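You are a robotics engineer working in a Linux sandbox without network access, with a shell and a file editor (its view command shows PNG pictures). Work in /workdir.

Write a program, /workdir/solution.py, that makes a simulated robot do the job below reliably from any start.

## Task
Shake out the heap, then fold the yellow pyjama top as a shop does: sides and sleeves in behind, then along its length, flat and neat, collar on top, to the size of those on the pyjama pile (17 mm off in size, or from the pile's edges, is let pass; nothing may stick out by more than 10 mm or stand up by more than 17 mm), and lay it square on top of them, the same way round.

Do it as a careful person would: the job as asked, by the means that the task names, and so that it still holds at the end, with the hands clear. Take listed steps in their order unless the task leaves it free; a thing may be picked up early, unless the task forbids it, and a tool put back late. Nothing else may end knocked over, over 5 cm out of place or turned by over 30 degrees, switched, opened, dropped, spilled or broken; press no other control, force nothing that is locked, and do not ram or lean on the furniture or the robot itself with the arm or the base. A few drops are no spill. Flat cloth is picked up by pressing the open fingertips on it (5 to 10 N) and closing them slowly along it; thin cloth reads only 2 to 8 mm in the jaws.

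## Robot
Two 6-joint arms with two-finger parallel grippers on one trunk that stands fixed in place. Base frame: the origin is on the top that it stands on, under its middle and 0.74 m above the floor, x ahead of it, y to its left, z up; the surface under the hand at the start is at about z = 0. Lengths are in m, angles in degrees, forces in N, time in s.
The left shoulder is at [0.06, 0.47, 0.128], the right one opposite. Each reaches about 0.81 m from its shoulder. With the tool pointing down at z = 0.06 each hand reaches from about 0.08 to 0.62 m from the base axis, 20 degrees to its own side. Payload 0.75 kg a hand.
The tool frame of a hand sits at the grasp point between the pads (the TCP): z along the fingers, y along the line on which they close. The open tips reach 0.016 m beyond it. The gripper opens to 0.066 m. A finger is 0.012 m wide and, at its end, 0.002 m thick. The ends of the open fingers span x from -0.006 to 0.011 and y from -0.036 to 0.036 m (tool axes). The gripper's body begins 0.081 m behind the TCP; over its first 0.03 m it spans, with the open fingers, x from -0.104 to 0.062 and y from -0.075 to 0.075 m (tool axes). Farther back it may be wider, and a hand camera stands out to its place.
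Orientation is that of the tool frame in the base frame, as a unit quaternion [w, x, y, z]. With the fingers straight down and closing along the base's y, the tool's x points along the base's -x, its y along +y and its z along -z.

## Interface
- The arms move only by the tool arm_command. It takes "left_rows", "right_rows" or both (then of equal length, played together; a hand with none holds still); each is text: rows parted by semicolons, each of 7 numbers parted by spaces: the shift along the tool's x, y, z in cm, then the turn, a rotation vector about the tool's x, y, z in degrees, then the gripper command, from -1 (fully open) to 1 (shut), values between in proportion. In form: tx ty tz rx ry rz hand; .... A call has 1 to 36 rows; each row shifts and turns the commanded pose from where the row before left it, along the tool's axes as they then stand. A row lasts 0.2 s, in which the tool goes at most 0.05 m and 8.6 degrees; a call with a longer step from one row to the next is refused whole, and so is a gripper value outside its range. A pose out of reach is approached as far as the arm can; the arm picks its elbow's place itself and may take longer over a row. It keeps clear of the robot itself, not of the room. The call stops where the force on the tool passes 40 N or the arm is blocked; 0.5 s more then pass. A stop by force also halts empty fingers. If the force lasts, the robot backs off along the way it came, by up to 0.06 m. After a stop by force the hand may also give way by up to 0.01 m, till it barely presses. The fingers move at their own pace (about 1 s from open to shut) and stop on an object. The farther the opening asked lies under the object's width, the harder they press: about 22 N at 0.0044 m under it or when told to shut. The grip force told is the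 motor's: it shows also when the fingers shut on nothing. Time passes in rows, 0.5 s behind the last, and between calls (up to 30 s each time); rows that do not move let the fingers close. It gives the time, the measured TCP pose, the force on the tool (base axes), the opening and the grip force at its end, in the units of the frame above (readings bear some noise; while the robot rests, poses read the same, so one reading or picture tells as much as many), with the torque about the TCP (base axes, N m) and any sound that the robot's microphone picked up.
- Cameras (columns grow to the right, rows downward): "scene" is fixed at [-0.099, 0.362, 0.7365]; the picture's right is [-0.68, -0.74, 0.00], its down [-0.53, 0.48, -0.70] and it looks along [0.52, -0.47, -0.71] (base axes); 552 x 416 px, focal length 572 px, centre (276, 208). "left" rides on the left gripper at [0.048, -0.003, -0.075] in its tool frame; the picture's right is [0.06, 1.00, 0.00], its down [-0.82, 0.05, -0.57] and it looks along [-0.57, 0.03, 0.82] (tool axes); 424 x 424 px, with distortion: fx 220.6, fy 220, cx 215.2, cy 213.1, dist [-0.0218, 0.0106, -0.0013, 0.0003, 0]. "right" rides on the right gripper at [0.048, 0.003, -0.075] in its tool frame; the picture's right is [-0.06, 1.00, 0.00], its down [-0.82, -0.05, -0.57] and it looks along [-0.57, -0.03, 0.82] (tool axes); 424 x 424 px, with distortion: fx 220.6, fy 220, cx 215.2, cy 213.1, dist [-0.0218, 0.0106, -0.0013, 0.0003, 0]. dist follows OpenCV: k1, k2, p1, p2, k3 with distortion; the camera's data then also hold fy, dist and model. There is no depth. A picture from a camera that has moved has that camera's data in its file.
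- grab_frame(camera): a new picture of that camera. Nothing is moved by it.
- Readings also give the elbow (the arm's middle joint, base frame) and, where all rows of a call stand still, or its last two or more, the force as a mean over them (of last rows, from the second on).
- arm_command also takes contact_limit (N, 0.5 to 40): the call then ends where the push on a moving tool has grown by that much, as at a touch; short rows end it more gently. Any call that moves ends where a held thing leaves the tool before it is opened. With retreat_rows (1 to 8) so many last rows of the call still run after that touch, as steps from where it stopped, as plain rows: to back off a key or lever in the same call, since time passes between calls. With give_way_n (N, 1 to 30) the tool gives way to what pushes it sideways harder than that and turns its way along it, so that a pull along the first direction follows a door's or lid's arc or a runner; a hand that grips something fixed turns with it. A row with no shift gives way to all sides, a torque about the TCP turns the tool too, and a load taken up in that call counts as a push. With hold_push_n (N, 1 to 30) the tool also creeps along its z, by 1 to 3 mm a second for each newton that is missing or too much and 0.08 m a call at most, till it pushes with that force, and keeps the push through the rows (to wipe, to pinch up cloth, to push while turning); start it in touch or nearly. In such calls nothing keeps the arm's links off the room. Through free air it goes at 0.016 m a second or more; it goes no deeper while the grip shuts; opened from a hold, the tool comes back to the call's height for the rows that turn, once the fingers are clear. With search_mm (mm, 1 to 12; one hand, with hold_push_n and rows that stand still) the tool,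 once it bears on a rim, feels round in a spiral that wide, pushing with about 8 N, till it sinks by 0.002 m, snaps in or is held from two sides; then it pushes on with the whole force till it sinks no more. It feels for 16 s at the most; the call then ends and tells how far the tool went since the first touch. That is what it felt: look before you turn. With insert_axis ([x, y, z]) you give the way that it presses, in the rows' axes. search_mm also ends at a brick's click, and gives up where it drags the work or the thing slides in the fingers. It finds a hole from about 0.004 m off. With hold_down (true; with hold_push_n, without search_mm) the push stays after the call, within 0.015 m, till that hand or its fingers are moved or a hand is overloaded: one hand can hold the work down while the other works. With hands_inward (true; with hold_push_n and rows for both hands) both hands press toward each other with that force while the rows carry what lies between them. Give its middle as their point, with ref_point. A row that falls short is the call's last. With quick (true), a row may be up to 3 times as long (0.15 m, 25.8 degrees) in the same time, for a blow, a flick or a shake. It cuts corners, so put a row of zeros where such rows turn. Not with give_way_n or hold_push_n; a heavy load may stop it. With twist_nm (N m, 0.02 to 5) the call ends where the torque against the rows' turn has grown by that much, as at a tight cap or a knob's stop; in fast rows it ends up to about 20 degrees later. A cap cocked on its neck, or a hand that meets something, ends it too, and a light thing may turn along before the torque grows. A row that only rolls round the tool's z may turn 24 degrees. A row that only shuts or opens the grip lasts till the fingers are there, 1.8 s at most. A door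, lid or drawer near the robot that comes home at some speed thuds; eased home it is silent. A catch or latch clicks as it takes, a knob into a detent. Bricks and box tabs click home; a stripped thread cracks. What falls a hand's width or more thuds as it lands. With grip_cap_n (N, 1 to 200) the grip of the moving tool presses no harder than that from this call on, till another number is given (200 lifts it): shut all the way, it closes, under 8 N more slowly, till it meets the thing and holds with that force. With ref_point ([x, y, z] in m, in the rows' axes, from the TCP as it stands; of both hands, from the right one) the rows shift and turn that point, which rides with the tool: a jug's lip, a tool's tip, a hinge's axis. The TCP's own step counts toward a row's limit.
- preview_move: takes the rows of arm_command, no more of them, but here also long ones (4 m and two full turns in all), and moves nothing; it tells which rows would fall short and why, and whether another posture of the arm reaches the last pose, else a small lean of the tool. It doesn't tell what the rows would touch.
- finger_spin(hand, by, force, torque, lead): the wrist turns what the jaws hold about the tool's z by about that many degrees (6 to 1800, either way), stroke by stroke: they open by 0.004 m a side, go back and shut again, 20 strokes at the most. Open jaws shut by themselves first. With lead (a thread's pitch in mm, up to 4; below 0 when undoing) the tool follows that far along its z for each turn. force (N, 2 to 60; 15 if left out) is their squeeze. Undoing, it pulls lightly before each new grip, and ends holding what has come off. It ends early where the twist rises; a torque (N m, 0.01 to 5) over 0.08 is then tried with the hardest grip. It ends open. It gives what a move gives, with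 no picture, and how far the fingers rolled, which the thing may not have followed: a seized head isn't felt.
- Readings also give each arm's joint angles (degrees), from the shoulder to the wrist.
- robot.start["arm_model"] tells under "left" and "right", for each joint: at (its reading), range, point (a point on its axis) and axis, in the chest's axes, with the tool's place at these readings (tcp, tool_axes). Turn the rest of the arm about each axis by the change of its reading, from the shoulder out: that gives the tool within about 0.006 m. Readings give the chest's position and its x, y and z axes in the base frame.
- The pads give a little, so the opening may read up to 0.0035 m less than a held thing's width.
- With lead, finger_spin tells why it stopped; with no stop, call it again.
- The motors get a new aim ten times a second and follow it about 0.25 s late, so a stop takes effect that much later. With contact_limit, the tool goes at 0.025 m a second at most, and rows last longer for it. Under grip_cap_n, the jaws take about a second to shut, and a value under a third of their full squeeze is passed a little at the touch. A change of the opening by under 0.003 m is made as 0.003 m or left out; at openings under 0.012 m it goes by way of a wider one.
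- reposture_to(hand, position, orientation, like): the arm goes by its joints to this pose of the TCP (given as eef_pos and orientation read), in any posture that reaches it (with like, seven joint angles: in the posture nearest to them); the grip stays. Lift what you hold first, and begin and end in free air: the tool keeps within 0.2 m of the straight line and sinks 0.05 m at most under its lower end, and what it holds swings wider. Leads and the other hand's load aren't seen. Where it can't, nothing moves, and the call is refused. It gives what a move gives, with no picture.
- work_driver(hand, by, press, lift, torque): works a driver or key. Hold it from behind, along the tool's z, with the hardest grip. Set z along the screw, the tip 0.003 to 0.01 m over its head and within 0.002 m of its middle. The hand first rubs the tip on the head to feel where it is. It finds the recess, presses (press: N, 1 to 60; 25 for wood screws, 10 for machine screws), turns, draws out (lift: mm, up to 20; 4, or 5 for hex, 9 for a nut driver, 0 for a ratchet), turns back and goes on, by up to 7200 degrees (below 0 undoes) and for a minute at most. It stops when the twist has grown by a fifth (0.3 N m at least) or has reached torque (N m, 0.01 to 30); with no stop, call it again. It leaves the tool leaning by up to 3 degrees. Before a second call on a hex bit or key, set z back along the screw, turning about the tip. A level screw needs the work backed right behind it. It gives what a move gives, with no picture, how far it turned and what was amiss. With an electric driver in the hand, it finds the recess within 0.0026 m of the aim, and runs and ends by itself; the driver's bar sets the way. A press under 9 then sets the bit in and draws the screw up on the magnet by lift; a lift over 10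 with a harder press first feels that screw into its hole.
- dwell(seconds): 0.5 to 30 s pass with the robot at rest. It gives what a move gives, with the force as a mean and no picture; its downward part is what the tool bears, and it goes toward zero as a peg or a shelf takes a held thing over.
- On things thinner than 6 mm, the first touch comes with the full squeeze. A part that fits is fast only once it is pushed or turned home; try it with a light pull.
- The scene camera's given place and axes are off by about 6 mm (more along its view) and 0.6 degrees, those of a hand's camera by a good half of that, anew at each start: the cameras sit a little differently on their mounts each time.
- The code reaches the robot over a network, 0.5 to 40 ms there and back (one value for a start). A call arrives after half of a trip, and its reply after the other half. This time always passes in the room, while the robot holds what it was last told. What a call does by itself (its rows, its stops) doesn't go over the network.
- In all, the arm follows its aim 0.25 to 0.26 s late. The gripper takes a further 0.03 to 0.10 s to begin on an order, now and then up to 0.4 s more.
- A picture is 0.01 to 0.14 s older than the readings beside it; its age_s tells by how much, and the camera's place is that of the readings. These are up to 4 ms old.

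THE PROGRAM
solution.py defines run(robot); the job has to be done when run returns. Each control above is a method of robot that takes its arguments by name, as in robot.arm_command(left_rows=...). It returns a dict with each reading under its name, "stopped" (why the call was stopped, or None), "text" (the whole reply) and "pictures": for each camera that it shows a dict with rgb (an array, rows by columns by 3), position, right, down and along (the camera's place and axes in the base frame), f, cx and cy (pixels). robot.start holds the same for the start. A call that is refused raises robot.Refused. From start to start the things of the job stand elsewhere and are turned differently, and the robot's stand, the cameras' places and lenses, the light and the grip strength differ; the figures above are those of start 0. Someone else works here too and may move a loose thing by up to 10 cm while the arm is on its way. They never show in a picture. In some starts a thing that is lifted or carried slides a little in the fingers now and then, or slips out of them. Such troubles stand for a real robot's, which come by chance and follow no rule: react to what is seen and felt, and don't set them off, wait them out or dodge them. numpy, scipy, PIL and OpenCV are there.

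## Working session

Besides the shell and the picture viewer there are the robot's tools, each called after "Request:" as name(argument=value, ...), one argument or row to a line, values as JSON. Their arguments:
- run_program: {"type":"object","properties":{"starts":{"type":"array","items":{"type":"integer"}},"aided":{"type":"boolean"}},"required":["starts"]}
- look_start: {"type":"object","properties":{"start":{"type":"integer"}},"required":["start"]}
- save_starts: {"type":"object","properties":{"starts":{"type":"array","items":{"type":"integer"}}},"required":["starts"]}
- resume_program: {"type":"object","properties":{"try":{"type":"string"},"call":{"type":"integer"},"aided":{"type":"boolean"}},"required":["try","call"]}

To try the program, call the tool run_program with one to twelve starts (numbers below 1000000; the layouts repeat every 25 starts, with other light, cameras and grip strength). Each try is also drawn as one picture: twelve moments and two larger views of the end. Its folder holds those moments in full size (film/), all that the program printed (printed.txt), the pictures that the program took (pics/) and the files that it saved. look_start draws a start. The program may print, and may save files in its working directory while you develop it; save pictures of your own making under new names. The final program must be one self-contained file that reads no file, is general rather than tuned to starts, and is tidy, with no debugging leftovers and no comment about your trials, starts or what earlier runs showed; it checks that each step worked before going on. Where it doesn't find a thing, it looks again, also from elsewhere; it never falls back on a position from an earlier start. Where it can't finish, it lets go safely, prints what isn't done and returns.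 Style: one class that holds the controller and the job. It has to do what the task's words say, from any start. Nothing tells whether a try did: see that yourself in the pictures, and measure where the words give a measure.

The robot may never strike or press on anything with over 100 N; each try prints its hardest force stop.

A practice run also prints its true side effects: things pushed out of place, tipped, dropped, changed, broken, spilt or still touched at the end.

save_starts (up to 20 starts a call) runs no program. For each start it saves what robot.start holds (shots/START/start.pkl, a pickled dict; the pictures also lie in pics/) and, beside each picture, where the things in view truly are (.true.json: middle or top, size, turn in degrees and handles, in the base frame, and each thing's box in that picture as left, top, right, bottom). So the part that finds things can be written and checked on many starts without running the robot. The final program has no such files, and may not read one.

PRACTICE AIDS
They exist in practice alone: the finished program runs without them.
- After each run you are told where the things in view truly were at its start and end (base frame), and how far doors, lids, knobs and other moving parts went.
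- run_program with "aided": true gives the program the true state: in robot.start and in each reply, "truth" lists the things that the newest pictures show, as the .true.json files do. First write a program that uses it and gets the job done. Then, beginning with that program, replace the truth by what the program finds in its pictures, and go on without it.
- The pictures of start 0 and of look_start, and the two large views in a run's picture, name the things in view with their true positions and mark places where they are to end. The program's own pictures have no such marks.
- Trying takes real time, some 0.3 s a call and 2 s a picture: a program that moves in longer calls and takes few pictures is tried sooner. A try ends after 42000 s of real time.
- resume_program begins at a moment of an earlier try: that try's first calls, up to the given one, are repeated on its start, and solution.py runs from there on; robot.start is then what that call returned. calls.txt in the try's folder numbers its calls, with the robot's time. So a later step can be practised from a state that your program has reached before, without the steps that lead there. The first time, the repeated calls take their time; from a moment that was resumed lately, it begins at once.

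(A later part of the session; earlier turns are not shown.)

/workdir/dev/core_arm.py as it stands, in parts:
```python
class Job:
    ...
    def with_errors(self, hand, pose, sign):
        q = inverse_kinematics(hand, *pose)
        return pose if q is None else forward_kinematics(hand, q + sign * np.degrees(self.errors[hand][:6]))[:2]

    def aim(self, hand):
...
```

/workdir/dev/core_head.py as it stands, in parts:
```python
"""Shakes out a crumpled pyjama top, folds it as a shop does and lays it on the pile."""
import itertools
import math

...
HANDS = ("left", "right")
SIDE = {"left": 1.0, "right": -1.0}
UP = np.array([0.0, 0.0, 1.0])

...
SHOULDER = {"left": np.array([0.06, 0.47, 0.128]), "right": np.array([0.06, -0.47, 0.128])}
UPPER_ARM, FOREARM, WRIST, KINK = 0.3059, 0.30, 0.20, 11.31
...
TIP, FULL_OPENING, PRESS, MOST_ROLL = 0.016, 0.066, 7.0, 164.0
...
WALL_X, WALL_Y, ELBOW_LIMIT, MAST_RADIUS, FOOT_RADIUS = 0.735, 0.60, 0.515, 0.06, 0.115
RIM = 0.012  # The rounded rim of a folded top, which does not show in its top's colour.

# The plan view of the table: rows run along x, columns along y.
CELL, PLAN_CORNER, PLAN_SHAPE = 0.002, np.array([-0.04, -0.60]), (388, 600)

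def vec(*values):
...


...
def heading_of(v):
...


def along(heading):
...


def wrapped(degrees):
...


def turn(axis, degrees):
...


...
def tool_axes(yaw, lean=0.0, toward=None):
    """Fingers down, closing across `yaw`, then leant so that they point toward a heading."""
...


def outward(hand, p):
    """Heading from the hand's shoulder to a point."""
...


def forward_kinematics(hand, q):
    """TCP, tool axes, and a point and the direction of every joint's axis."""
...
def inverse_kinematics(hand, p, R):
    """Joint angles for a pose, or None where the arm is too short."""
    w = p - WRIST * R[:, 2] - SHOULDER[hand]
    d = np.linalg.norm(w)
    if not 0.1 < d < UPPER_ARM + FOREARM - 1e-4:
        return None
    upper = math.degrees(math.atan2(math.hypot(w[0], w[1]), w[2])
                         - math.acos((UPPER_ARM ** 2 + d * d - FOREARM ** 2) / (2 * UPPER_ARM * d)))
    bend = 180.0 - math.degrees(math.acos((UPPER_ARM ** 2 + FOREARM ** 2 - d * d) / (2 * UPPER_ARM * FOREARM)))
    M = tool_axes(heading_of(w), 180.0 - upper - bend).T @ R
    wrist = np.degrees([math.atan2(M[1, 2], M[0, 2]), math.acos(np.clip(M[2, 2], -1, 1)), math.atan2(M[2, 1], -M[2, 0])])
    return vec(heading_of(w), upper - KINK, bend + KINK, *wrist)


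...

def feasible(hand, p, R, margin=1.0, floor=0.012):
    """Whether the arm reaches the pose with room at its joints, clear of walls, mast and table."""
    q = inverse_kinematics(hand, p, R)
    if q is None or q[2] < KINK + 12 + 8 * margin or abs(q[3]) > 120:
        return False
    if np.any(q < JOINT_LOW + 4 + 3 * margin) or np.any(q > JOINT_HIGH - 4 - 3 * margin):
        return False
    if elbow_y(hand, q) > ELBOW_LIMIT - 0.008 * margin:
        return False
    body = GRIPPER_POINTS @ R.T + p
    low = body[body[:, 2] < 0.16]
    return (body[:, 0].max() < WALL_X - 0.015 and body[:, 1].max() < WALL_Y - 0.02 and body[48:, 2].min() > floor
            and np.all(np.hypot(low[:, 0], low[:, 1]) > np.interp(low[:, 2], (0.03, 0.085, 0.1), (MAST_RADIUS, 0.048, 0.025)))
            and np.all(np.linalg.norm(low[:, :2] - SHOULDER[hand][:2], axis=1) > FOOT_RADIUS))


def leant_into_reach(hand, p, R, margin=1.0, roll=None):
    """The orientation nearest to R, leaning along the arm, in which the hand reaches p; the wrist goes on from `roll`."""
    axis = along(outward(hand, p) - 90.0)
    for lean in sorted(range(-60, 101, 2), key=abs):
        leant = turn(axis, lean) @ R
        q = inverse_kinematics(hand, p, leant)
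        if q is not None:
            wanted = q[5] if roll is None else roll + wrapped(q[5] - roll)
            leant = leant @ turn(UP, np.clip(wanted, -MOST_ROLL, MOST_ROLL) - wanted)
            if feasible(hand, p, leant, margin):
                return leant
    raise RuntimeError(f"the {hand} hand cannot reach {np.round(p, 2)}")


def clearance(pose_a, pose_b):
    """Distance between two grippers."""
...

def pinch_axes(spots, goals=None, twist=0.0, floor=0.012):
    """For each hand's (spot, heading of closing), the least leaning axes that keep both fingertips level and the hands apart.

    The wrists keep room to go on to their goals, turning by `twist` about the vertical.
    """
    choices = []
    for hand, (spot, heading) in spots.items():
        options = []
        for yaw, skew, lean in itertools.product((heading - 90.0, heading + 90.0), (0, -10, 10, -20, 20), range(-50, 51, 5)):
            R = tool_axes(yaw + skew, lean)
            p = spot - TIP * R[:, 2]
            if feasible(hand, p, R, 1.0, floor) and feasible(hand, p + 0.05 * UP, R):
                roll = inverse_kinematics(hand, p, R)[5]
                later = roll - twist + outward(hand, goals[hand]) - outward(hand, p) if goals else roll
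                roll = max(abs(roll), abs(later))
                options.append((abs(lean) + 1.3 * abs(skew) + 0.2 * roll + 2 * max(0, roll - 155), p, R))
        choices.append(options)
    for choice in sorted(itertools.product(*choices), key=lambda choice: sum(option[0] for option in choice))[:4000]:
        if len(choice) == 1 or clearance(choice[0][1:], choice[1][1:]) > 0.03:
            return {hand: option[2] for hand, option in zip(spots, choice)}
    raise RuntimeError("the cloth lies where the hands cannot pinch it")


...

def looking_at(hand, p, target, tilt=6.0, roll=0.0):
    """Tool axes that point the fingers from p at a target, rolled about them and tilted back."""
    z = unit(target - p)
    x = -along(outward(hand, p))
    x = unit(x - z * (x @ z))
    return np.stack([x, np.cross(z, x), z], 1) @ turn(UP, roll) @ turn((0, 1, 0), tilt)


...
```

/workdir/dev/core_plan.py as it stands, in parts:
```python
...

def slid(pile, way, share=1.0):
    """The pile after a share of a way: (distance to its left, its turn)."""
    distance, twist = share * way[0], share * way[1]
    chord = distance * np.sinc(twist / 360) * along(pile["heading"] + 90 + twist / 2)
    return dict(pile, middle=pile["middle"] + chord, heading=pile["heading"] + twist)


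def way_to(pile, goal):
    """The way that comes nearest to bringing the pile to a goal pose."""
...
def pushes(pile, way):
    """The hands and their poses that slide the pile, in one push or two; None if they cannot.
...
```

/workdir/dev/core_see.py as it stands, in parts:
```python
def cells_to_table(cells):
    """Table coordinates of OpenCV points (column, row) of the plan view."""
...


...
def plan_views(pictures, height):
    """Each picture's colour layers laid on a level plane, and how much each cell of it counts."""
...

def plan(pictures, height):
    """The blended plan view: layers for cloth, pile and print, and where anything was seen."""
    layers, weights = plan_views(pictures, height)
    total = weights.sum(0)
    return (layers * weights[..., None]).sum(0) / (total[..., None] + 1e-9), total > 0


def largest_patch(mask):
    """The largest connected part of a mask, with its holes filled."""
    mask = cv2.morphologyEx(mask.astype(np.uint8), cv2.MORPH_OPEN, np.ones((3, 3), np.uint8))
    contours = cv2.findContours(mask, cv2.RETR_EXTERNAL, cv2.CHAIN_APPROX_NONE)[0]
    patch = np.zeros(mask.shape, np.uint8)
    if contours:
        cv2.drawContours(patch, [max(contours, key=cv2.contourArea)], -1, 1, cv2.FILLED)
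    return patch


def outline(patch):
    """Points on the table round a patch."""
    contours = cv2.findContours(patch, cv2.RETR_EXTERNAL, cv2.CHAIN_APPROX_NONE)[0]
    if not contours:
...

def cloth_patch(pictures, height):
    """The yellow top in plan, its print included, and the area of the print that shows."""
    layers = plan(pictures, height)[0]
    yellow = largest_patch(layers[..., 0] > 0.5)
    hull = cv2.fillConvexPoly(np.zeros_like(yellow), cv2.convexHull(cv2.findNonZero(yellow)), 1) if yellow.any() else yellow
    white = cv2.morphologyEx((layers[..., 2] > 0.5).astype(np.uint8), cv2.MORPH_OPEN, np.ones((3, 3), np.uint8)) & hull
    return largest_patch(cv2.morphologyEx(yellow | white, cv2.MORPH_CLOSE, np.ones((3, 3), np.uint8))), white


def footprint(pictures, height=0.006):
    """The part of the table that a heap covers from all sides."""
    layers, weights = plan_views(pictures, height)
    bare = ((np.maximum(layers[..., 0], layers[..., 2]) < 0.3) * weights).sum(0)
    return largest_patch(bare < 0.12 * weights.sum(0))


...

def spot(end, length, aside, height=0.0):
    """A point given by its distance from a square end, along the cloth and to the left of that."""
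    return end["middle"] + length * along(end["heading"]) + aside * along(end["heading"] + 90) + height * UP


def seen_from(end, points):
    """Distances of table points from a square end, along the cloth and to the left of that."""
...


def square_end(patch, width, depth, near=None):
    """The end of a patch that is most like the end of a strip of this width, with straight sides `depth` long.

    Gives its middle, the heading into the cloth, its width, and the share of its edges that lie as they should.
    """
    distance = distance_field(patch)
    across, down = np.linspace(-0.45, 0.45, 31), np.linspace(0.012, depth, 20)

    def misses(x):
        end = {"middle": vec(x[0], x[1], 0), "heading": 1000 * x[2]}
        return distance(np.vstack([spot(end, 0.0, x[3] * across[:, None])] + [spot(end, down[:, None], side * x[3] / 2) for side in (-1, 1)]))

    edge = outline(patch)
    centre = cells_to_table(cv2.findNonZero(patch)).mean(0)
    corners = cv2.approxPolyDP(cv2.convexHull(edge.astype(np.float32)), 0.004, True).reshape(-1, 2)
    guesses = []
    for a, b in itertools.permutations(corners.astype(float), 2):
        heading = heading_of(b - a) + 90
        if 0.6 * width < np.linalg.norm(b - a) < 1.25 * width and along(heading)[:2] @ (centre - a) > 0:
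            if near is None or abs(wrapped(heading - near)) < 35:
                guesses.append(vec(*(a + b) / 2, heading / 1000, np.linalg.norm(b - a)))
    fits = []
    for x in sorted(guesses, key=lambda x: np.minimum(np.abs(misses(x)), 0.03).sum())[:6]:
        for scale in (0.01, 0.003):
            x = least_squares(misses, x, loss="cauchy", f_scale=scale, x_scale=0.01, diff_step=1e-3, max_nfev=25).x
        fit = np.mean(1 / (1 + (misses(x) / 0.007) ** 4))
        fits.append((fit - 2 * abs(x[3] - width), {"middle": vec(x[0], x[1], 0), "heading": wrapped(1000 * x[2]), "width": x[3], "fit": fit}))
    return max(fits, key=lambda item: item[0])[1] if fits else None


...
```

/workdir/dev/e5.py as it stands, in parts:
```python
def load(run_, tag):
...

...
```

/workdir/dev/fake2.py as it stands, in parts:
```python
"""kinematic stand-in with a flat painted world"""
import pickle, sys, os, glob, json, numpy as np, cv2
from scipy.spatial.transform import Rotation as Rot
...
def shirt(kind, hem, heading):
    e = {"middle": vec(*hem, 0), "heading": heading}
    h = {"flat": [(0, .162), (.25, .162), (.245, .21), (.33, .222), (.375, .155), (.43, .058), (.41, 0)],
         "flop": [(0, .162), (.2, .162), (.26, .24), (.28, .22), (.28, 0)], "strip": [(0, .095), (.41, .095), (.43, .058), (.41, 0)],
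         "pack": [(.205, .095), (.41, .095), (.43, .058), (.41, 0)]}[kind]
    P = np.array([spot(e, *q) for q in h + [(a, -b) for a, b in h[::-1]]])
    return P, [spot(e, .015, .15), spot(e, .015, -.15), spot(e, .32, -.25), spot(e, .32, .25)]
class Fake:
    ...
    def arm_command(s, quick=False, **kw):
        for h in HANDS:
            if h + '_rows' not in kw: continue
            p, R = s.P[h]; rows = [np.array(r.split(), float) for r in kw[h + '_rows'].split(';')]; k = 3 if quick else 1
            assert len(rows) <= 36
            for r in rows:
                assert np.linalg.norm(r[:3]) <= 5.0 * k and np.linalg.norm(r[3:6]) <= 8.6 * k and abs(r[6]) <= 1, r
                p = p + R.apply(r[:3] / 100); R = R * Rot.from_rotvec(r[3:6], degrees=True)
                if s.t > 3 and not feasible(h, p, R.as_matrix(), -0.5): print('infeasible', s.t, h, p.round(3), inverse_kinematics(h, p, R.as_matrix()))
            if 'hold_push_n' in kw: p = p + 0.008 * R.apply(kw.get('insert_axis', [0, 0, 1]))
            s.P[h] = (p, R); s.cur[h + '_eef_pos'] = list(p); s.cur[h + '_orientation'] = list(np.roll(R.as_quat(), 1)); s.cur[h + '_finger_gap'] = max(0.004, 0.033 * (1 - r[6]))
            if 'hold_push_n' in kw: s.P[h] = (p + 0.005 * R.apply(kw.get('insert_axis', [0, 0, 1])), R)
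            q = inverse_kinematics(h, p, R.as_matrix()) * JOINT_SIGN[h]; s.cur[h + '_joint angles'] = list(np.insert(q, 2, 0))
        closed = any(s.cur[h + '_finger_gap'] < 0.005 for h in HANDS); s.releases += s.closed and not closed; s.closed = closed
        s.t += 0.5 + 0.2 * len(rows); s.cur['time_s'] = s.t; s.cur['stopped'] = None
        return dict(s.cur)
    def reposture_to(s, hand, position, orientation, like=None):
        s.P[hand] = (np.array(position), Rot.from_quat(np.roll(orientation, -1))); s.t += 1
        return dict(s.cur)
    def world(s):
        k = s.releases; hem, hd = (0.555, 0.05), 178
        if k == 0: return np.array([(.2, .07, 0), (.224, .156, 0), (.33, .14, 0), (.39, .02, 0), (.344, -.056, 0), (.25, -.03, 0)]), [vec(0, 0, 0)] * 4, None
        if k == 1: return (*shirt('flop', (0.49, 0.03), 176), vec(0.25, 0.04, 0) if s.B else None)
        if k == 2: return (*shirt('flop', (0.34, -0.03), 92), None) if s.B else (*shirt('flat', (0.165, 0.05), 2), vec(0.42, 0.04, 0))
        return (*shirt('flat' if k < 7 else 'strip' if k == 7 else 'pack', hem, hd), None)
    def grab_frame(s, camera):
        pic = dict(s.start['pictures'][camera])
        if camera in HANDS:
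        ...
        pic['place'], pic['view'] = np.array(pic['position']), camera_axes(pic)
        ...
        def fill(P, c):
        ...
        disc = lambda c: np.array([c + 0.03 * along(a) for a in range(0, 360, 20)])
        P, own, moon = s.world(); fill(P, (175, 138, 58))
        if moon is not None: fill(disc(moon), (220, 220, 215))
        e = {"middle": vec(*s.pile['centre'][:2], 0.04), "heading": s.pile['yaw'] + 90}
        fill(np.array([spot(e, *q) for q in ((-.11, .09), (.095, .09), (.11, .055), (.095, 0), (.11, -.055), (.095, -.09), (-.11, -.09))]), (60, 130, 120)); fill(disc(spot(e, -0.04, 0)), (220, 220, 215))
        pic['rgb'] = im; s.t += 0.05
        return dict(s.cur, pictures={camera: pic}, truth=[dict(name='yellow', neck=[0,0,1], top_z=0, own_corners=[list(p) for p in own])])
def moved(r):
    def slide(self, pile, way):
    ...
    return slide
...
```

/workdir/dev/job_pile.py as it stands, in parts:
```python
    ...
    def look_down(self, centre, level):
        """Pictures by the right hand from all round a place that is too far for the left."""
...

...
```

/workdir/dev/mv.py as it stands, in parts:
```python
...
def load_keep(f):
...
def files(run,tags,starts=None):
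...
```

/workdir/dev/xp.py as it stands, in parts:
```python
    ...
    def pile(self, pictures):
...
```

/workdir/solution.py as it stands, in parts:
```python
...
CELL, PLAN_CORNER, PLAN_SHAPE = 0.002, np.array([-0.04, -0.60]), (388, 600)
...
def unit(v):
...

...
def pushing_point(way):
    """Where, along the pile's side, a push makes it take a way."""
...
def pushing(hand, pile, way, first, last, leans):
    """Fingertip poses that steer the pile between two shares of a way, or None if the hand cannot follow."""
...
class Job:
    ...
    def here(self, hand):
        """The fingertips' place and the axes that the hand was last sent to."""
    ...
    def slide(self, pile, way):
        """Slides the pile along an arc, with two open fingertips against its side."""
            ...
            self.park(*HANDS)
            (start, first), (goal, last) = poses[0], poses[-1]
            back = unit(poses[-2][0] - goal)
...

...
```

```bash
cd /workdir/dev; mkdir -p old; cp core_*.py job_*.py devrun.py old/; python3 - <<'E'
import re
s=open('core_head.py').read()
a=s.index('def pinch_axes'); b=s.index('def looking_at')
s=s[:a]+'''def pinch_axes(spots, tilt=0.0, goals=None, floor=0.012):
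    """For each hand's (spot, direction of closing), the least leaning axes that keep the hands apart.

    The rear fingertip is the lower by `tilt`. With goals, (place, turn about the vertical), the wrists keep room to go on.
    """
    choices = []
    for hand, (place, closing) in spots.items():
        options = []
        for quarter, skew, lean in itertools.product((-90, 90), (0, -10, 10, -20, 20), range(-50, 51, 5)):
            heading = heading_of(closing) + skew
            R = turn(along(heading - 90), tilt) @ tool_axes(heading + quarter, lean)
            p = place - TIP * R[:, 2]
            if feasible(hand, p, R, 1.0, floor) and feasible(hand, p + 0.05 * UP, R):
                roll, crowded = inverse_kinematics(hand, p, R)[5], False
                if goals:
                    (goal, twist), other = goals[hand], goals[OTHER[hand]][0]
                    roll = max(abs(roll), abs(roll - twist + outward(hand, goal) - outward(hand, p)))
                    crowded = np.linalg.norm(other - goal) < 0.2 and along(heading + quarter + twist) @ (other - goal) > 0
                options.append((abs(lean) + 1.3 * abs(skew) + 0.2 * abs(roll) + 2 * max(0, abs(roll) - 155) + 60 * crowded, p, R))
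        choices.append(options)
    for choice in sorted(itertools.product(*choices), key=lambda choice: sum(option[0] for option in choice))[:4000]:
        if len(choice) == 1 or clearance(choice[0][1:], choice[1][1:]) > 0.03:
            return {hand: option[2] for hand, option in zip(spots, choice)}
    raise RuntimeError("the cloth lies where the hands cannot pinch it")


def upright(R):
    """The axes with the fingers straight down that close in the same direction as R."""
    return tool_axes(heading_of(R[:, 1]) - 90.0)


def turn_to(direction, heading):
    """The least turn about the vertical that lays a direction along a heading, either way round."""
    return turn(UP, wrapped(2 * (heading - heading_of(direction))) / 2)


'''+s[b:]
s=s.replace('''SIDE = {"left": 1.0, "right": -1.0}
''','''SIDE, OTHER = {"left": 1.0, "right": -1.0}, {"left": "right", "right": "left"}
''')
s=s.replace('''
# The plan view of the table''','''
# The top, laid flat: the width of its body, its least length, and the least reach of an uncurled sleeve from its middle.
BODY_WIDTH, FLAT_LENGTH, SLEEVE_REACH = 0.325, 0.42, 0.224
MOON_AREA = 0.0015  # So much white shows only where the front lies up.
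# Folds come out wider, and the front comes out shorter once it lies on top, than they are aimed.
HEM_ALLOWANCE, SLEEVE_ALLOWANCE, FOLD_ALLOWANCE = 0.010, 0.016, 0.014
EXTRA_LENGTH, SHORTENING = 0.011, 0.017

# Ways to pinch: how far within the edge the inner fingertip presses, the opening, the tilt,
# and whether the outer finger sweeps the cloth to the inner one.
Pinch = collections.namedtuple("Pinch", "depth opening tilt sweep")
CUFF_PINCH, EDGE_PINCH, CORNER_PINCH = Pinch(0.019, 0.038, 0, False), Pinch(0.026, 0.04, 4, True), Pinch(0.04, 0.064, 22, True)
CORNER_SKEW, CORNER_BACK, UNTWIST, TAUT, LANDING, PULL, BRUSH, LAY_LEVEL = 45.0, 0.0, 0.75, 0.008, 0.015, 0.005, 0.04, 0.016
ATTEMPTS = 5

# The plan view of the table''')
s=s.replace("import itertools\n","import collections\nimport itertools\n")
s=s.replace("RIM = 0.012  # The rounded rim of a folded top, which does not show in its top's colour.","PILE_TOP, RIM = 0.042, 0.012  # The rounded rim of a folded top does not show in its top's colour.")
open('core_head.py','w').write(s)

s=open('core_see.py').read()
a=s.index('def plan(pictures'); b=s.index('def largest_patch')
s=s[:a]+'''def plan(pictures, height):
    """The blended plan view: layers for cloth, pile and print, and where anything was seen."""
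    layers, weights = plan_views(pictures, height)
    total = weights.sum(0)
    return (layers * weights[..., None]).sum(0) / (total[..., None] + 1e-9), total > 0


def square(size):
    return np.ones((size, size), np.uint8)


def area(mask):
    return float(mask.sum()) * CELL ** 2


def centre_of(patch):
    return vec(*cells_to_table(cv2.findNonZero(patch)).mean(0), 0.0)


'''+s[b:]
a=s.index('def cloth_patch'); b=s.index('def footprint')
s=s[:a]+'''def cloth_in(pictures, height):
    """The yellow top in plan: its patch, the white print on it, and whether all of its edge is in view."""
    layers, seen = plan(pictures, height)
    yellow = largest_patch(layers[..., 0] > 0.5)
    hull = cv2.fillConvexPoly(np.zeros_like(yellow), cv2.convexHull(cv2.findNonZero(yellow)), 1) if yellow.any() else yellow
    white = cv2.morphologyEx((layers[..., 2] > 0.5).astype(np.uint8), cv2.MORPH_OPEN, square(3)) & hull
    patch = largest_patch(cv2.morphologyEx(yellow | white, cv2.MORPH_CLOSE, square(3)))
    return {"patch": patch, "white": white, "height": height,
            "whole": area(patch) > 0.01 and area(cv2.dilate(patch, square(5)) & (1 - patch) & ~seen) < 0.0002}


def bared(cloth, pictures):
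    """How much of the place where the cloth was seen shows none in newer pictures."""
    layers, seen = plan(pictures, cloth["height"])
    inside = cv2.erode(cloth["patch"], square(13)) & (1 - cv2.dilate(cloth["white"], square(21)))
    return area(cv2.morphologyEx(inside & seen & (np.maximum(layers[..., 0], layers[..., 2]) < 0.2), cv2.MORPH_OPEN, square(9)))


'''+s[b:]
s=s.replace("centre = cells_to_table(cv2.findNonZero(patch)).mean(0)\n    corners","centre = centre_of(patch)[:2]\n    corners")
s=s.replace("def spot(end","""def far_ends(patch):
    \"\"\"The two points of a patch that lie farthest apart.\"\"\"
    hull = cv2.convexHull(outline(patch).astype(np.float32)).reshape(-1, 2).astype(float)
    return max(itertools.combinations(hull, 2), key=lambda two: np.linalg.norm(two[0] - two[1]))


def spot(end""")
a=s.index('    return max(fits, key')
s=s[:a]+'''    if not fits:
        return None
    end = max(fits, key=lambda item: item[0])[1]
    local = seen_from(end, edge)
    return dict(end, length=local[np.abs(local[:, 1]) < 0.085, 0].max() + CELL / 2, local=local)


def breadth(local, side, length):
    """How far an outline, as seen from a square end, reaches to one side at a distance from that end."""
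    apart = np.abs(local[:, 0] - length)
    return (side * local[apart < apart.min() + 0.004, 1]).max()


def cuff_of(local, side):
    """The place, along and aside, at which to take the cuff of an outline."""
    length = local[side * local[:, 1] > (side * local[:, 1]).max() - 0.004, 0].mean() - 0.012
    return length, breadth(local, side, length)


def pile_in(pictures):
    """The pile's top: its middle, the heading of its collar, its size and its outline; None if it does not show."""
    layers = plan(pictures, PILE_TOP - 0.002)[0]
    patch = largest_patch(layers[..., 1] > 0.5)
    moon = patch & (layers[..., 2] > 0.5)
    end = square_end(patch, 0.18, 0.17, heading_of(centre_of(patch) - centre_of(moon))) if moon.any() else None
    return end and dict(end, middle=spot(end, end["length"] / 2, 0), length=end["length"] + RIM, width=end["width"] + RIM,
                        outline=outline(patch))


def overhangs(pile, patch):
    """How far a patch reaches beyond the pile's edges: at the collar, at the fold, on the left and on the right."""
    local = seen_from(pile, outline(patch))
    return vec(*(np.max(sign * local[:, axis]) - size / 2
                 for axis, size in enumerate((pile["length"], pile["width"])) for sign in (1, -1)))


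'''
s=s.replace('''    Gives its middle, the heading into the cloth, its width, and the share of its edges that lie as they should.
''','''    Gives its middle, the heading into the cloth, its width, the share of its edges that lie as they should,
    the length of the patch and its outline as seen from there.
''')
s=re.sub(r"np\.ones\(\((\d+), \1\), np\.uint8\)",r"square(\1)",s)
open('core_see.py','w').write(s)
E
grep -n "square(" core_see.py | head -20; grep -n "np.ones" core_cam.py
```

```text
44:    hidden = cv2.dilate(cv2.morphologyEx(robot.astype(np.uint8), cv2.MORPH_OPEN, square(5)) | fingers,
45:                        square(7))
71:def square(size):
85:    mask = cv2.morphologyEx(mask.astype(np.uint8), cv2.MORPH_OPEN, square(3))
106:    white = cv2.morphologyEx((layers[..., 2] > 0.5).astype(np.uint8), cv2.MORPH_OPEN, square(3)) & hull
107:    patch = largest_patch(cv2.morphologyEx(yellow | white, cv2.MORPH_CLOSE, square(3)))
109:            "whole": area(patch) > 0.01 and area(cv2.dilate(patch, square(5)) & (1 - patch) & ~seen) < 0.0002}
115:    inside = cv2.erode(cloth["patch"], square(13)) & (1 - cv2.dilate(cloth["white"], square(21)))
116:    return area(cv2.morphologyEx(inside & seen & (np.maximum(layers[..., 0], layers[..., 2]) < 0.2), cv2.MORPH_OPEN, square(9)))
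14:    rays = np.c_[flat, np.ones(len(flat))]
31:    hidden = cv2.dilate((value < 0.42 * np.median(value)).astype(np.uint8), np.ones((7, 7), np.uint8)) | finger_mask(picture)
```

```bash
cd /workdir/dev; python3 - <<'E'
s=open('core_plan.py').read()
a=s.index('def pile_in'); b=s.index('def slid(')
open('core_plan.py','w').write(s[:a]+s[b:])
s=open('fake2.py').read()
s=s.replace('''"pack": [(.205, .095)''','''"laid": [(0, .095), (.21, .095), (.229, .058), (.21, 0)], "pack": [(.195, .095)''').replace('''    P = np.array([spot(e, *q) for q in h +''','''    P = np.array([spot(e, *q, 0.056 * (kind == "laid")) for q in h +''')
a=s.index('    def world(s):'); b=s.index('    def grab_frame')
s=s[:a]+'''    state = 'heap'; slips = ()
    def world(s):
        k = s.state; hem, hd = (0.548, 0.05), 178
        if k == 'heap': return np.array([(.2, .07, 0), (.224, .156, 0), (.33, .14, 0), (.39, .02, 0), (.344, -.056, 0), (.25, -.03, 0)]), None, None
        if k == 'lay1': return (*shirt('flop', (0.49, 0.03), 176), vec(0.25, 0.04, 0) if s.B else None)
        if k == 'opened': return (*shirt('flop', (0.54, 0.09), 176), vec(0.3, 0.09, 0) if s.B else None)
        if k == 'across': return (*shirt('flop', (0.34, -0.03), 92), None)
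        if k == 'near': return (*shirt('flat', (0.165, 0.05), 2), vec(0.42, 0.04, 0))
        if k == 'laid':
            e = {"middle": vec(*s.pile['centre'][:2], 0), "heading": s.pile['yaw'] + 90}
            return (*shirt('laid', spot(e, -0.1145, 0)[:2], e['heading']), spot(e, -0.04, 0, 0.056))
        return (*shirt(k, hem, hd), None)
'''+s[b:]
s=s.replace('''        P, own, moon = s.world(); fill(P, (175, 138, 58))
        if moon is not None: fill(disc(moon), (220, 220, 215))
''','').replace('''        pic['rgb'] = im;''','''        P, own, moon = s.world(); fill(P, (175, 138, 58))
        if moon is not None: fill(disc(moon), (220, 220, 215))
        pic['rgb'] = im;''').replace("own_corners=[list(p) for p in own]","own_corners=0").replace("(.245, .21), (.33, .222)","(.245, .22), (.33, .236)")
s=s.replace("s.cur['stopped'] = None\n","s.cur['stopped'] = None\n        if closed and 'hold_push_n' not in kw and random.random() < s.chance:\n            s.cur['stopped'] = 'left the tool'; s.cur[random.choice([h for h in HANDS if s.cur[h + '_finger_gap'] < 0.005]) + '_finger_gap'] = 0.0\n").replace("import pickle,","import random, pickle,").replace("slips = ()","chance = float(os.environ.get('SLIP', 0))")
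s=s[:s.index('def moved')]+'''def hook(r):
    J = ns['Job']
    def after(name, f):
        def g(self, *a):
            out = getattr(J, name)(self, *a); f(self, *a); return out
        setattr(ns['Dev'], name, g)
    to = lambda k: lambda self, *a: setattr(r, 'state', k)
    after('slide', lambda self, way: setattr(r, 'pile', dict(centre=self.pile['middle'], yaw=self.pile['heading'] - 90)))
    for name, k in dict(spread_heap='lay1', shake_open='opened', lay_across='across', fold_sides='strip', fold_length='pack', lay_on_pile='laid').items(): after(name, to(k))
    after('lay_by_hem', lambda self, top, side, far: setattr(r, 'state', 'flat' if far else 'near'))
    fails = [1] * int(os.environ.get('REDO', 0))
    def check(self, *a):
        if fails: fails.pop(); raise RuntimeError('pretend')
    after('check_stack', check)
if __name__ == '__main__':
    ns['calibrate'] = lambda pics: ({c: np.zeros(12) for c in HANDS + ('scene',)}, {c: 9999 for c in HANDS + ('scene',)})
    for n in sys.argv[1:]:
        os.system(f'rm -rf /tmp/fk_start{n}; mkdir -p /tmp/fk_start{n}'); os.chdir(f'/tmp/fk_start{n}'); random.seed(int(n))
        r = Fake(int(n)); hook(r); ns['run'](r); sys.stdout.write(f'sim time {round(r.t)} releases {r.releases}\\n')
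'''
open('fake2.py','w').write(s)
E
./mk devrun.py v7.py; cd ..; time REDO=1 python3 dev/fake2.py 0 2 2>&1 | cut -c1-200 | uniq -w 25 | head -40
```

```text
While laying the top on the pile, pretend: shaking it out anew.
infeasible 354.2000000000012 left [ 0.412 -0.089  0.087] [-60.4353  63.0997  15.087    8.7653  80.823  138.3796]
BUG unsupported operand type(s) for *: 'NoneType' and 'int'
0 real 12
sim time 354 releases 9
While laying the top on the pile, pretend: shaking it out anew.
infeasible 365.000000000001 left [ 0.353 -0.12   0.087] [-67.4802  61.4967  18.6681  13.0843  79.3156 124.8165]
BUG unsupported operand type(s) for *: 'NoneType' and 'int'
2 real 12
sim time 365 releases 9
real	0m25.143s
user	0m22.504s
sys	0m1.139s
```

```bash
cd /workdir/dev; python3 - <<'E'
s=open('core_head.py').read()
s=s.replace('''    """Joint angles for a pose, or None where the arm is too short."""
    w = p - WRIST * R[:, 2] - SHOULDER[hand]
    d = np.linalg.norm(w)
    if not 0.1 < d < UPPER_ARM + FOREARM - 1e-4:
        return None
''','''    """Joint angles for a pose; where the arm is too short, those of the stretched arm."""
    w = p - WRIST * R[:, 2] - SHOULDER[hand]
    d = np.clip(np.linalg.norm(w), 0.05, UPPER_ARM + FOREARM - 1e-6)
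''').replace("if q is None or q[2] <","if q[2] <")
s=s.replace('''        q = inverse_kinematics(hand, p, leant)
        if q is not None:
            wanted = q[5] if roll is None else roll + wrapped(q[5] - roll)
            leant = leant @ turn(UP, np.clip(wanted, -MOST_ROLL, MOST_ROLL) - wanted)
            if feasible(hand, p, leant, margin):
                return leant
''','''        wanted = inverse_kinematics(hand, p, leant)[5]
        wanted = wanted if roll is None else roll + wrapped(wanted - roll)
        leant = leant @ turn(UP, np.clip(wanted, -MOST_ROLL, MOST_ROLL) - wanted)
        if feasible(hand, p, leant, margin):
            return leant
''')
s=s.replace("if feasible(hand, p, R, 1.0, floor) and feasible(hand, p + 0.05 * UP, R):","if all(feasible(hand, p + shift, R) for shift in (0.0, depth * along(heading), 0.05 * UP)):")
s=s.replace("def pinch_axes(spots, tilt=0.0, goals=None, floor=0.012):","def pinch_axes(spots, depth=0.0, tilt=0.0, goals=None):")
s=s.replace("The rear fingertip is the lower by `tilt`. With goals, (place, turn about the vertical), the wrists keep room to go on.","The hands can go on by `depth` that way, and tilt so that the rear fingertip is the lower.\n    With goals, (place, turn about the vertical), the wrists keep room to get there.")
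s=s.replace("def feasible(hand, p, R, margin=1.0, floor=0.012):","def feasible(hand, p, R, margin=1.0):").replace("body[48:, 2].min() > floor","body[48:, 2].min() > 0.012")
open('core_head.py','w').write(s)
s=open('job.py').read()
s=s.replace('''        q = inverse_kinematics(hand, *pose)
        return pose if q is None else forward_kinematics(hand, q + sign * np.degrees(self.errors[hand][:6]))[:2]
''','''        return forward_kinematics(hand, inverse_kinematics(hand, *pose) + sign * np.degrees(self.errors[hand][:6]))[:2]
''')
s=s.replace('''        axes, half, poses = pinch_axes(grasps, style.tilt, goals), style.opening / 2, {}
''','''        grasps = {hand: (edge + (level + doubt) * UP, inward) for hand, (edge, inward) in grasps.items()}
        axes, poses = pinch_axes(grasps, style.depth * style.sweep, style.tilt, goals), {}
''').replace("half * closing * (1, 1, -1)","style.opening / 2 * closing * (1, 1, -1)").replace("- sweep + (level + doubt + 0.005) * UP","- sweep + 0.005 * UP")
open('job.py','w').write(s)
E
./mk devrun.py v7.py; cd ..; (REDO=1 python3 dev/fake2.py 0 1 2 3 4 5 6 7 8 9 10 11 12 > /tmp/a.txt 2>&1 & REDO=1 python3 dev/fake2.py 13 14 15 16 17 18 19 20 21 22 23 24 > /tmp/b.txt 2>&1; wait); cat /tmp/a.txt /tmp/b.txt | cut -c1-150 | uniq -w 25 | grep -v "pretend\|^done" | paste -sd' ' | sed 's/releases [0-9]*/\n/g'
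```

```text
0 real 21 sim time 668 
 1 real 28 sim time 678 
 2 real 26 sim time 694 
 While folding the top, the top has not come to the pile's size: shaking it out anew. infeasible 276.5500000000005 left [0.192 0.325 0.349] [-18.963  -41.1702 106.6014 -28.2016  96.7709  24.7255] failed the top has not come to the pile's size 3 real 19 sim time 496 
 While folding the top, the top has not come to the pile's size: shaking it out anew. infeasible 275.1500000000005 left [0.192 0.325 0.349] [-19.0954 -41.174  106.6321 -28.1581  96.663   24.6575] failed the top has not come to the pile's size 4 real 20 sim time 495 
 While folding the top, the top has not come to the pile's size: shaking it out anew. infeasible 282.75000000000057 left [0.192 0.325 0.349] [-18.9501 -41.1611 106.606  -28.2191  96.7763  24.7308] failed the top has not come to the pile's size 5 real 21 sim time 510 
 6 real 20 sim time 674 
 7 real 21 sim time 672 
 8 real 26 sim time 687 
 While folding the top, the top has not come to the pile's size: shaking it out anew. infeasible 283.5500000000006 left [0.192 0.325 0.349] [-18.9196 -41.1423 106.6139 -28.2558  96.7903  24.7444] failed the top has not come to the pile's size 9 real 18 sim time 510 
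 While folding the top, the top has not come to the pile's size: shaking it out anew. infeasible 275.1500000000005 left [0.192 0.325 0.349] [-19.0925 -41.1659 106.6378 -28.1707  96.6608  24.6583] failed the top has not come to the pile's size 10 real 18 sim time 495 
 While folding the top, the top has not come to the pile's size: shaking it out anew. infeasible 282.5500000000005 left [0.192 0.325 0.349] [-19.0501 -41.1738 106.6203 -28.1713  96.7008  24.6808] failed the top has not come to the pile's size 11 real 16 sim time 509 
 12 real 21 sim time 682 
 13 real 21 sim time 671 
 14 real 25 sim time 680 
 While folding the top, the top has not come to the pile's size: shaking it out anew. infeasible 275.1500000000005 left [0.192 0.326 0.349] [-18.7807 -41.1669 106.5581 -28.2587  96.9208  24.8186] failed the top has not come to the pile's size 15 real 18 sim time 495 
 While folding the top, the top has not come to the pile's size: shaking it out anew. infeasible 275.1500000000005 left [0.192 0.325 0.349] [-18.9596 -41.1723 106.5982 -28.1993  96.7755  24.7273] failed the top has not come to the pile's size 16 real 18 sim time 495 
 While folding the top, the top has not come to the pile's size: shaking it out anew. infeasible 275.7500000000005 left [0.192 0.325 0.349] [-18.9557 -41.1483 106.6183 -28.2366  96.7637  24.7265] failed the top has not come to the pile's size 17 real 22 sim time 496 
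 18 real 27 sim time 692 
 failed the top is not to be seen on the pile 19 real 22 sim time 700 
 20 real 21 sim time 683 
 While folding the top, the top has not come to the pile's size: shaking it out anew. infeasible 282.15000000000055 left [0.192 0.325 0.349] [-18.9112 -41.1438 106.6104 -28.256   96.7987  24.7483] failed the top has not come to the pile's size 21 real 21 sim time 509 
 While folding the top, the top has not come to the pile's size: shaking it out anew. infeasible 275.1500000000005 left [0.192 0.326 0.349] [-18.8633 -41.147  106.5957 -28.2648  96.8401  24.7738] failed the top has not come to the pile's size 22 real 16 sim time 495 
 While folding the top, the top has not come to the pile's size: shaking it out anew. infeasible 282.15000000000055 left [0.192 0.325 0.349] [-18.9794 -41.1592 106.6148 -28.2136  96.7509  24.7153] failed the top has not come to the pile's size 23 real 20 sim time 509 
 24 real 20 sim time 674 
```

```bash
cd /workdir; tail -25 /tmp/fk_start19/log.txt | grep -v "^\[[0-9. #]*\]   " | cut -c1-300; python3 - <<'E'
import json
print([p for p in json.load(open('/workdir/dev/piles.json')) if p[0]==19])
exec(open('/workdir/dev/mv.py').read().split("if __name__")[0])
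for f in sorted(glob.glob('/tmp/fk_start19/k*final.pkl')):
    d=load_keep(f); c=cloth_in(d['pics'],0.056); seen=plan(d['pics'],0.056)[1]
    print(area(c['patch']),area(cv2.dilate(c['patch'], square(5)) & (1 - c['patch']) & ~seen), outline(c['patch']).min(0), outline(c['patch']).max(0))
for f in files('016',['lay1','lay','across','strip','pack','laid','final','heap','sides'],['0','2','4','9']):
    h={"laid":0.056,"final":0.056,"pack":0.014,"strip":0.009,'heap':0.02}.get(os.path.basename(f)[5:-4],0.002)
    d=load_keep(f); c=cloth_in(d['pics'],h); seen=plan(d['pics'],h)[1]
    print(os.path.basename(f)[5:-4],round(1e4*area(cv2.dilate(c['patch'], square(5)) & (1 - c['patch']) & ~seen),1),[round(1e4*bared(c,[p])) for p in d['pics']],end='; ')
E
```

```text
[697.9 22 #638] KEEP 46 final {'neck': [0, 0, 1], 'top_z': 0, 'own_corners': 0} PILES {}
[697.9 22 #638] Traceback (most recent call last):
  File "<string>", line 1395, in run
  File "<string>", line 1294, in work
  File "<string>", line 1029, in bring_pile
  File "<string>", line 1330, in g
  File "<string>", line 1004, in find_stack
RuntimeError: the top is not to be seen on the pile

[697.9 22 #638] PRINT failed the top is not to be seen on the pile
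[697.9 22 #638] PUT DOWN Traceback (most recent call last):
  File "<string>", line 1395, in run
  File "<string>", line 1294, in work
  File "<string>", line 1029, in bring_pile
  File "<string>", line 1330, in g
  File "<string>", line 1004, in find_stack
RuntimeError: the top is not to be seen on the pile

[697.9 22 #641] KEEP 47 g_mishap {'neck': [0, 0, 1], 'top_z': 0, 'own_corners': 0} PILES {}
[699.8 22 #642] PRINT 19 real 22
[[19, 0.421, -0.375, -17]]
0.042516 0.000208 [ 0.294 -0.494] [ 0.548 -0.252]
0.042532 0.000204 [ 0.294 -0.494] [ 0.55  -0.252]
0.0392 0.001064 [ 0.302 -0.494] [ 0.55  -0.252]
heap 0.0 [0, 0, 0, 0, 0, 0]; lay1 0.0 [0, 0, 0, 0, 0, 0]; lay 0.0 [0, 0, 0, 0, 0, 0]; lay 0.0 [0, 0, 0, 0, 0, 0]; sides 0.0 [0, 0, 0, 0, 0, 0]; strip 0.0 [0, 0, 0, 0, 0, 0]; pack 0.0 [0, 0, 0, 0, 0, 0]; laid 0.0 [0, 0, 13, 0, 15, 0]; final 6.9 [0, 0, 0, 0]; heap 0.0 [0, 0, 0, 0, 0, 0]; lay1 0.0 [0, 0, 0, 0, 0, 0]; across 0.0 [0, 0, 0, 0, 0, 0]; lay 0.0 [0, 0, 0, 0, 0, 0]; sides 0.0 [0, 0, 0, 0, 0, 0]; strip 0.0 [0, 0, 0, 0, 0, 0]; pack 0.0 [0, 0, 0, 0, 0, 0]; laid 0.0 [0, 0, 0, 0, 0, 0]; final 3.8 [0, 0, 0, 0]; heap 0.0 [0, 0, 0, 0, 0, 0]; lay1 0.0 [0, 0, 0, 0, 0, 0]; lay 0.0 [0, 0, 0, 0, 0, 0]; lay 0.0 [0, 0, 0, 0, 0, 0]; sides 0.0 [0, 0, 0, 0, 0, 0]; strip 0.0 [0, 0, 0, 0, 0, 0]; pack 0.0 [0, 0, 0, 0, 0, 0]; laid 0.0 [6, 17, 20, 16, 21, 0]; final 0.0 [0, 0, 0, 0]; heap 0.0 [0, 0, 0, 0, 0, 0]; lay1 0.0 [0, 0, 0, 0, 0, 0]; across 0.0 [0, 0, 0, 0, 0, 0]; lay 0.0 [0, 0, 0, 0, 0, 0]; sides 0.0 [0, 0, 0, 0, 0, 0]; strip 0.0 [0, 0, 0, 0, 0, 0]; pack 0.0 [0, 0, 0, 0, 0, 0]; laid 0.0 [0, 0, 0, 0, 0, 0]; final 0.0 [0, 0, 0, 0]; 
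```

```bash
cd /workdir/dev; python3 - <<'E'
s=open('job.py').read()
s=s.replace('''            cloth = cloth_in(self.look_down(place, PILE_TOP), PILE_TOP + 0.014)
            end = cloth["whole"] and square_end(cloth["patch"], expected["width"], 0.15, expected["heading"])
''','''            patch = cloth_in(self.look_down(place, PILE_TOP), PILE_TOP + 0.014)["patch"]
            end = area(patch) > 0.03 and square_end(patch, expected["width"], 0.15, expected["heading"])
''').replace("if cloth and bared(","if cloth and not doubt and bared(")
open('job.py','w').write(s)
s=open('fake2.py').read()
s=s.replace('0.056 * (kind == "laid")','{"laid": 0.056, "pack": 0.014, "strip": 0.009}.get(kind, 0)').replace('"pack": [(.195, .095)','"pack": [(.19, .095)')
open('fake2.py','w').write(s)
E
cat > fk <<'E'
#!/bin/bash
cd /workdir; python3 dev/fake2.py 0 1 2 3 4 5 6 7 8 9 10 11 12 > /tmp/a.txt 2>&1 & python3 dev/fake2.py 13 14 15 16 17 18 19 20 21 22 23 24 > /tmp/b.txt 2>&1; wait
cat /tmp/a.txt /tmp/b.txt | cut -c1-130 | uniq -w 25 | grep -v "pretend\|^done\| real \|slipped or caught\.$" | paste -sd' ' | sed 's/releases [0-9]*/\n/g' | grep -n -v "^ *sim time [0-9]* $"
E
./mk devrun.py v7.py; REDO=1 ./fk
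```

```text
21: failed the hands cannot get behind the pile sim time 668 
26:
```

```bash
cd /workdir/dev; SLIP=0.12 ./fk
```

```text
17: failed the cloth has slipped or caught sim time 550 
21: failed the hands cannot get behind the pile sim time 847 
26:
```

```bash
cd /workdir; grep "FIND_PILE\|WAY_INTO\|FIND_STACK" /tmp/fk_start20/log.txt | cut -c1-250; sed -n '/^def slid/,$p' dev/core_plan.py
```

```text
[58.1 2 #64] FIND_PILE {'middle': array([ 0.456, -0.344,  0.   ]), 'heading': -27.986, 'width': 0.194, 'fit': 1.0, 'length': 0.234}
[311.2 10 #284] FIND_PILE {'middle': array([ 0.456, -0.344,  0.   ]), 'heading': -27.974, 'width': 0.194, 'fit': 1.0, 'length': 0.234}
[311.2 10 #284] WAY_INTO_REACH (0.225, 60)
[330.1 10 #297] FIND_PILE {'middle': array([ 0.448, -0.129,  0.   ]), 'heading': 31.97, 'width': 0.194, 'fit': 1.0, 'length': 0.234}
[534.4 14 #456] FIND_PILE {'middle': array([ 0.456, -0.344,  0.   ]), 'heading': -28.159, 'width': 0.194, 'fit': 1.0, 'length': 0.235}
[785.8 21 #671] FIND_PILE {'middle': array([ 0.456, -0.344,  0.   ]), 'heading': -28.159, 'width': 0.194, 'fit': 1.0, 'length': 0.235}
[785.8 21 #671] WAY_INTO_REACH (0.225, 60)
[804.7 22 #684] FIND_PILE {'middle': array([ 0.45 , -0.129,  0.   ]), 'heading': 31.922, 'width': 0.194, 'fit': 1.0, 'length': 0.235}
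def slid(pile, way, share=1.0):
    """The pile after a share of a way: (distance to its left, its turn)."""
    distance, twist = share * way[0], share * way[1]
    chord = distance * np.sinc(twist / 360) * along(pile["heading"] + 90 + twist / 2)
    return dict(pile, middle=pile["middle"] + chord, heading=pile["heading"] + twist)


def way_to(pile, goal):
    """The way that comes nearest to bringing the pile to a goal pose."""
    def misses(way):
        there = slid(pile, way)
        return np.append((there["middle"] - goal["middle"])[:2], 0.0015 * wrapped(there["heading"] - goal["heading"]))

    distance, twist = least_squares(misses, (seen_from(pile, goal["middle"])[1], 0.0), x_scale=(0.01, 5)).x
    return distance, np.clip(twist, -300 * abs(distance), 300 * abs(distance))


def pushing_point(way):
    """Where, along the pile's side, a push makes it take a way."""
    return 0.014 * math.radians(way[1]) / way[0]


def pushing(hand, pile, way, first, last, leans):
    """Fingertip poses that steer the pile between two shares of a way, or None if the hand cannot follow."""
    side = -math.copysign(1, way[0])
    stages = [(slid(pile, way, first), 0.036)] + [(slid(pile, way, share), -0.006) for share in np.linspace(first, last, 6)]
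    for nearer, lean, yaw in itertools.product((0.0, 0.025), leans, (90, -90)):
        point = np.clip(pushing_point(way), -0.065, 0.045) - nearer
        poses = [(spot(stage, max(point, -0.065), side * (pile["width"] / 2 + gap), 0.012),
                  tool_axes(stage["heading"] + yaw, lean, stage["heading"] - 90 * side)) for stage, gap in stages]
        if all(feasible(hand, p - TIP * R[:, 2], R) for p, R in poses):
            if np.ptp([inverse_kinematics(hand, p - TIP * R[:, 2], R)[5] for p, R in poses]) < 180:
                return poses
    return None


def pushes(pile, way):
    """The hands and their poses that slide the pile, in one push or two; None if they cannot.

    Fingers that lean well back touch the lowest top alone, so that the others ride on it.
    """
    for leans, share in itertools.product(((30, 35, 25, 40, 45, 50), (20, 15, 10)), (0.0, 0.4, 0.6, 0.25)):
        rest = pushing("right", pile, way, share, 1.0, leans)
        first = rest and share and pushing("left", pile, way, 0.0, share, (30, 40, 50, 58))
        if rest and (first or not share):
            return [(hand, poses) for hand, poses in (("left", first), ("right", rest)) if poses]
    return None


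def way_into_reach(pile, cloth):
    """The way on which to slide the pile so that both hands reach it, short of the cloth and with a way back."""
    options = []
    for way in itertools.product(np.arange(0.03, 0.36, 0.015), range(-60, 61, 5)):
        there = slid(pile, way)
        room = np.hypot(*np.maximum(0, np.abs(seen_from(there, cloth)) - (pile["length"] / 2, pile["width"] / 2)).T).min()
        first, last = (spot(there, ahead, 0.075) - SHOULDER["left"] for ahead in (-0.12, 0.085))
        reach = max(np.hypot(*first[:2]) - 0.02, np.hypot(*last[:2]))
        cramped = max(0, 0.19 - np.hypot(*(spot(there, -0.115, -0.075) - SHOULDER["right"])[:2]))
        if room > 0.025 and first[0] > 0.0 and reach < 0.75 and there["middle"][1] < cloth[:, 1].min() and abs(pushing_point(way)) < 0.075:
            options.append((10 * max(0, reach - 0.66) + 10 * max(0, 0.08 - first[0]) + 10 * cramped + 0.5 * way[0]
                            + 0.0015 * abs(way[1]) / way[0], way))
    for _, way in sorted(options):
        if pushes(pile, way) and pushes(slid(pile, way), way_to(slid(pile, way), pile)):
            return way
    raise RuntimeError("the pile cannot be brought within reach of both hands")
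```

```bash
cd /workdir/dev; python3 - <<'E'
s=open('core_plan.py').read()
s=s.replace('''def way_into_reach''','''def possible_way(pile, goal):
    """The way that the hands can follow which is most like the best one toward a goal pose, with its pushes."""
    distance, twist = way_to(pile, goal)
    for share, more in itertools.product((1.0, 0.93, 0.75, 0.5), (0, -4, 4, -8, 8, -13, 13)):
        way = share * distance, share * (twist + more)
        planned = pushes(pile, way)
        if planned:
            return way, planned
    raise RuntimeError("the hands cannot get behind the pile")


def way_into_reach''')
open('core_plan.py','w').write(s)
s=open('job.py').read()
s=s.replace('''    def slide(self, way):
        """Slides the pile along an arc, with two open fingertips against its side."""
        planned = pushes(self.pile, way)
        if planned is None:
            raise RuntimeError("the hands cannot get behind the pile")
''','''    def slide(self, goal):
        """Slides the pile along an arc toward a goal pose, with two open fingertips against its side."""
        way, planned = possible_way(self.pile, goal)
''').replace("self.slide(way_to(self.pile, goal))","self.slide(goal)").replace("(start, first), (goal, last) = poses[0], poses[-1]","(start, first), back = poses[0], unit(poses[-2][0] - poses[-1][0])").replace("(place, R), back = self.here(hand), unit(poses[-2][0] - goal)","place, R = self.here(hand)")
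open('job.py','w').write(s)
E
./mk devrun.py v7.py; cat > /tmp/t3.py <<'E'
import sys,os,time,json
exec(open('/workdir/solution.py').read())
rng=np.random.default_rng(0)
for n,x,y,h in json.load(open('/workdir/dev/piles.json'))[int(sys.argv[1])::2]:
    home=dict(middle=vec(x,y,0),heading=h,length=0.229,width=0.189)
    yc=min(0.062,max(0.045,max(spot(home,a,0.09)[1] for a in (-0.11,0.09))+0.29))
    patch=np.zeros(PLAN_SHAPE,'u1'); patch[int((0.11+.04)/CELL):int((0.352+.04)/CELL),int((yc-.097+.6)/CELL):int((yc+.097+.6)/CELL)]=1
    w=way_into_reach(home,outline(patch)[::5]); th=slid(home,w); res=[]
    for k in range(10):
        p=dict(th,middle=th['middle']+rng.normal(0,0.008,3)*(1,1,0),heading=th['heading']+rng.normal(0,3)); m=0
        try:
            while not near(p,home) and m<3: p=slid(p,possible_way(p,home)[0]); m+=1
            res.append('%d%s'%(1000*np.linalg.norm(p['middle']-home['middle']),'+'*(m-1)))
        except RuntimeError: res.append('X%d'%m)
    print(n,np.round(w,2),' '.join(res))
E
python3 /tmp/t3.py 0 > /tmp/a.txt & python3 /tmp/t3.py 1 > /tmp/b.txt; wait; cat /tmp/a.txt /tmp/b.txt | sort -n
```

```text
0 [ 0.19 10.  ] 0 0 3 9 0 0 1 1 0 1
1 [ 0.22 -5.  ] 0 0 2 8 0 1 0 1 0 1
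2 [0.22 0.  ] 0 4 3 1 0 3 3 0 0 3
3 [  0.18 -20.  ] 0 4 5 1 0 4 3 0 0 3
4 [ 0.29 60.  ] 1 0 1 1 2 0 3 4 1 5
5 [0.22 0.  ] 2 0 2 0 2 0 3 5 1 6
6 [ 0.24 15.  ] 0 0 1 3 6 1 0 1 5 4
7 [ 0.15 -5.  ] 1 1 3 6 10 3 0 0 7 4
8 [ 0.24 25.  ] 0 1 4 2 3 1 2 2 6 2
9 [0.16 5.  ] 1 4 6 3 6 1 1 1 8 4
10 [0.19 0.  ] 1 0 4 0 6 0 0 5 2 9
11 [ 0.29 25.  ] 0 1 4 0 5 0 0 4 0 6
12 [ 0.19 30.  ] 3 11 1 5 2 3 0 2 2 3
13 [0.18 0.  ] 2 12 3 3 3 3 1 3 5 1
14 [  0.21 -25.  ] 0 11 4 3 1 4 0 0 4 1
15 [ 0.19 30.  ] 0 12 5 3 0 4 0 0 4 1
16 [ 0.21 35.  ] 1 2 3 1 2 2 1 9 1 1
17 [ 0.18 20.  ] 2 2 3 1 2 3 0 10 1 0
18 [ 0.24 40.  ] 3 4 2 1 5 3 3 3 0 5
19 [ 0.21 45.  ] 4 4 3 1 5 4 4 4 0 6
20 [ 0.22 60.  ] 3 1 1 1 X0 21++ X0 X0 5 20++
21 [  0.26 -10.  ] 4 0 1 4 0 2 4 0 5 2
22 [ 0.19 35.  ] 7 4 2 1 0 3 3 3 3 0
23 [ 0.29 50.  ] 5 12 2 0 0 0 2 2 2 0
24 [0.21 0.  ] 3 4 4 4 0 2 5 1 3 7
```

```bash
cd /workdir/dev; cat > /tmp/t4.py <<'E'
import sys,os,time,json
exec(open('/workdir/solution.py').read())
home=dict(middle=vec(0.456,-0.344,0),heading=-28,length=0.229,width=0.189)
th=slid(home,(0.225,60))
lean=lambda p:None if p is None else round(math.degrees(math.acos(-p[0][1][2,2])))
for dx in (-0.01,0,0.01):
    p=dict(th,middle=th['middle']+(dx,0,0)); w=way_to(p,home); print(dx,np.round(w,3),pushing_point(w))
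    for share in (0.15,0.25,0.4,0.5,0.6,0.7,0.8,1.0):
        print('   ',share,lean(pushing('left',p,w,0,share,(30,40,50,58,64))),lean(pushing('right',p,w,min(share,0.95),1,(30,25,20,15,10,5,0))))
E
python3 /tmp/t4.py
```

```text
-0.01 [ -0.224 -56.751] 0.06177638829321669
    0.15 30 10
    0.25 30 10
    0.4 None 0
    0.5 None 0
    0.6 None 5
    0.7 None 5
    0.8 None 10
    1.0 None 15
0 [ -0.225 -60.   ] 0.06515895874165485
    0.15 30 5
    0.25 30 5
    0.4 None 5
    0.5 None 5
    0.6 None 0
    0.7 None 0
    0.8 None 5
    1.0 None 10
0.01 [ -0.226 -63.251] 0.06838278571608476
    0.15 30 0
    0.25 40 0
    0.4 None 0
    0.5 None 0
    0.6 None 5
    0.7 None 0
    0.8 None 5
    1.0 None 10
```

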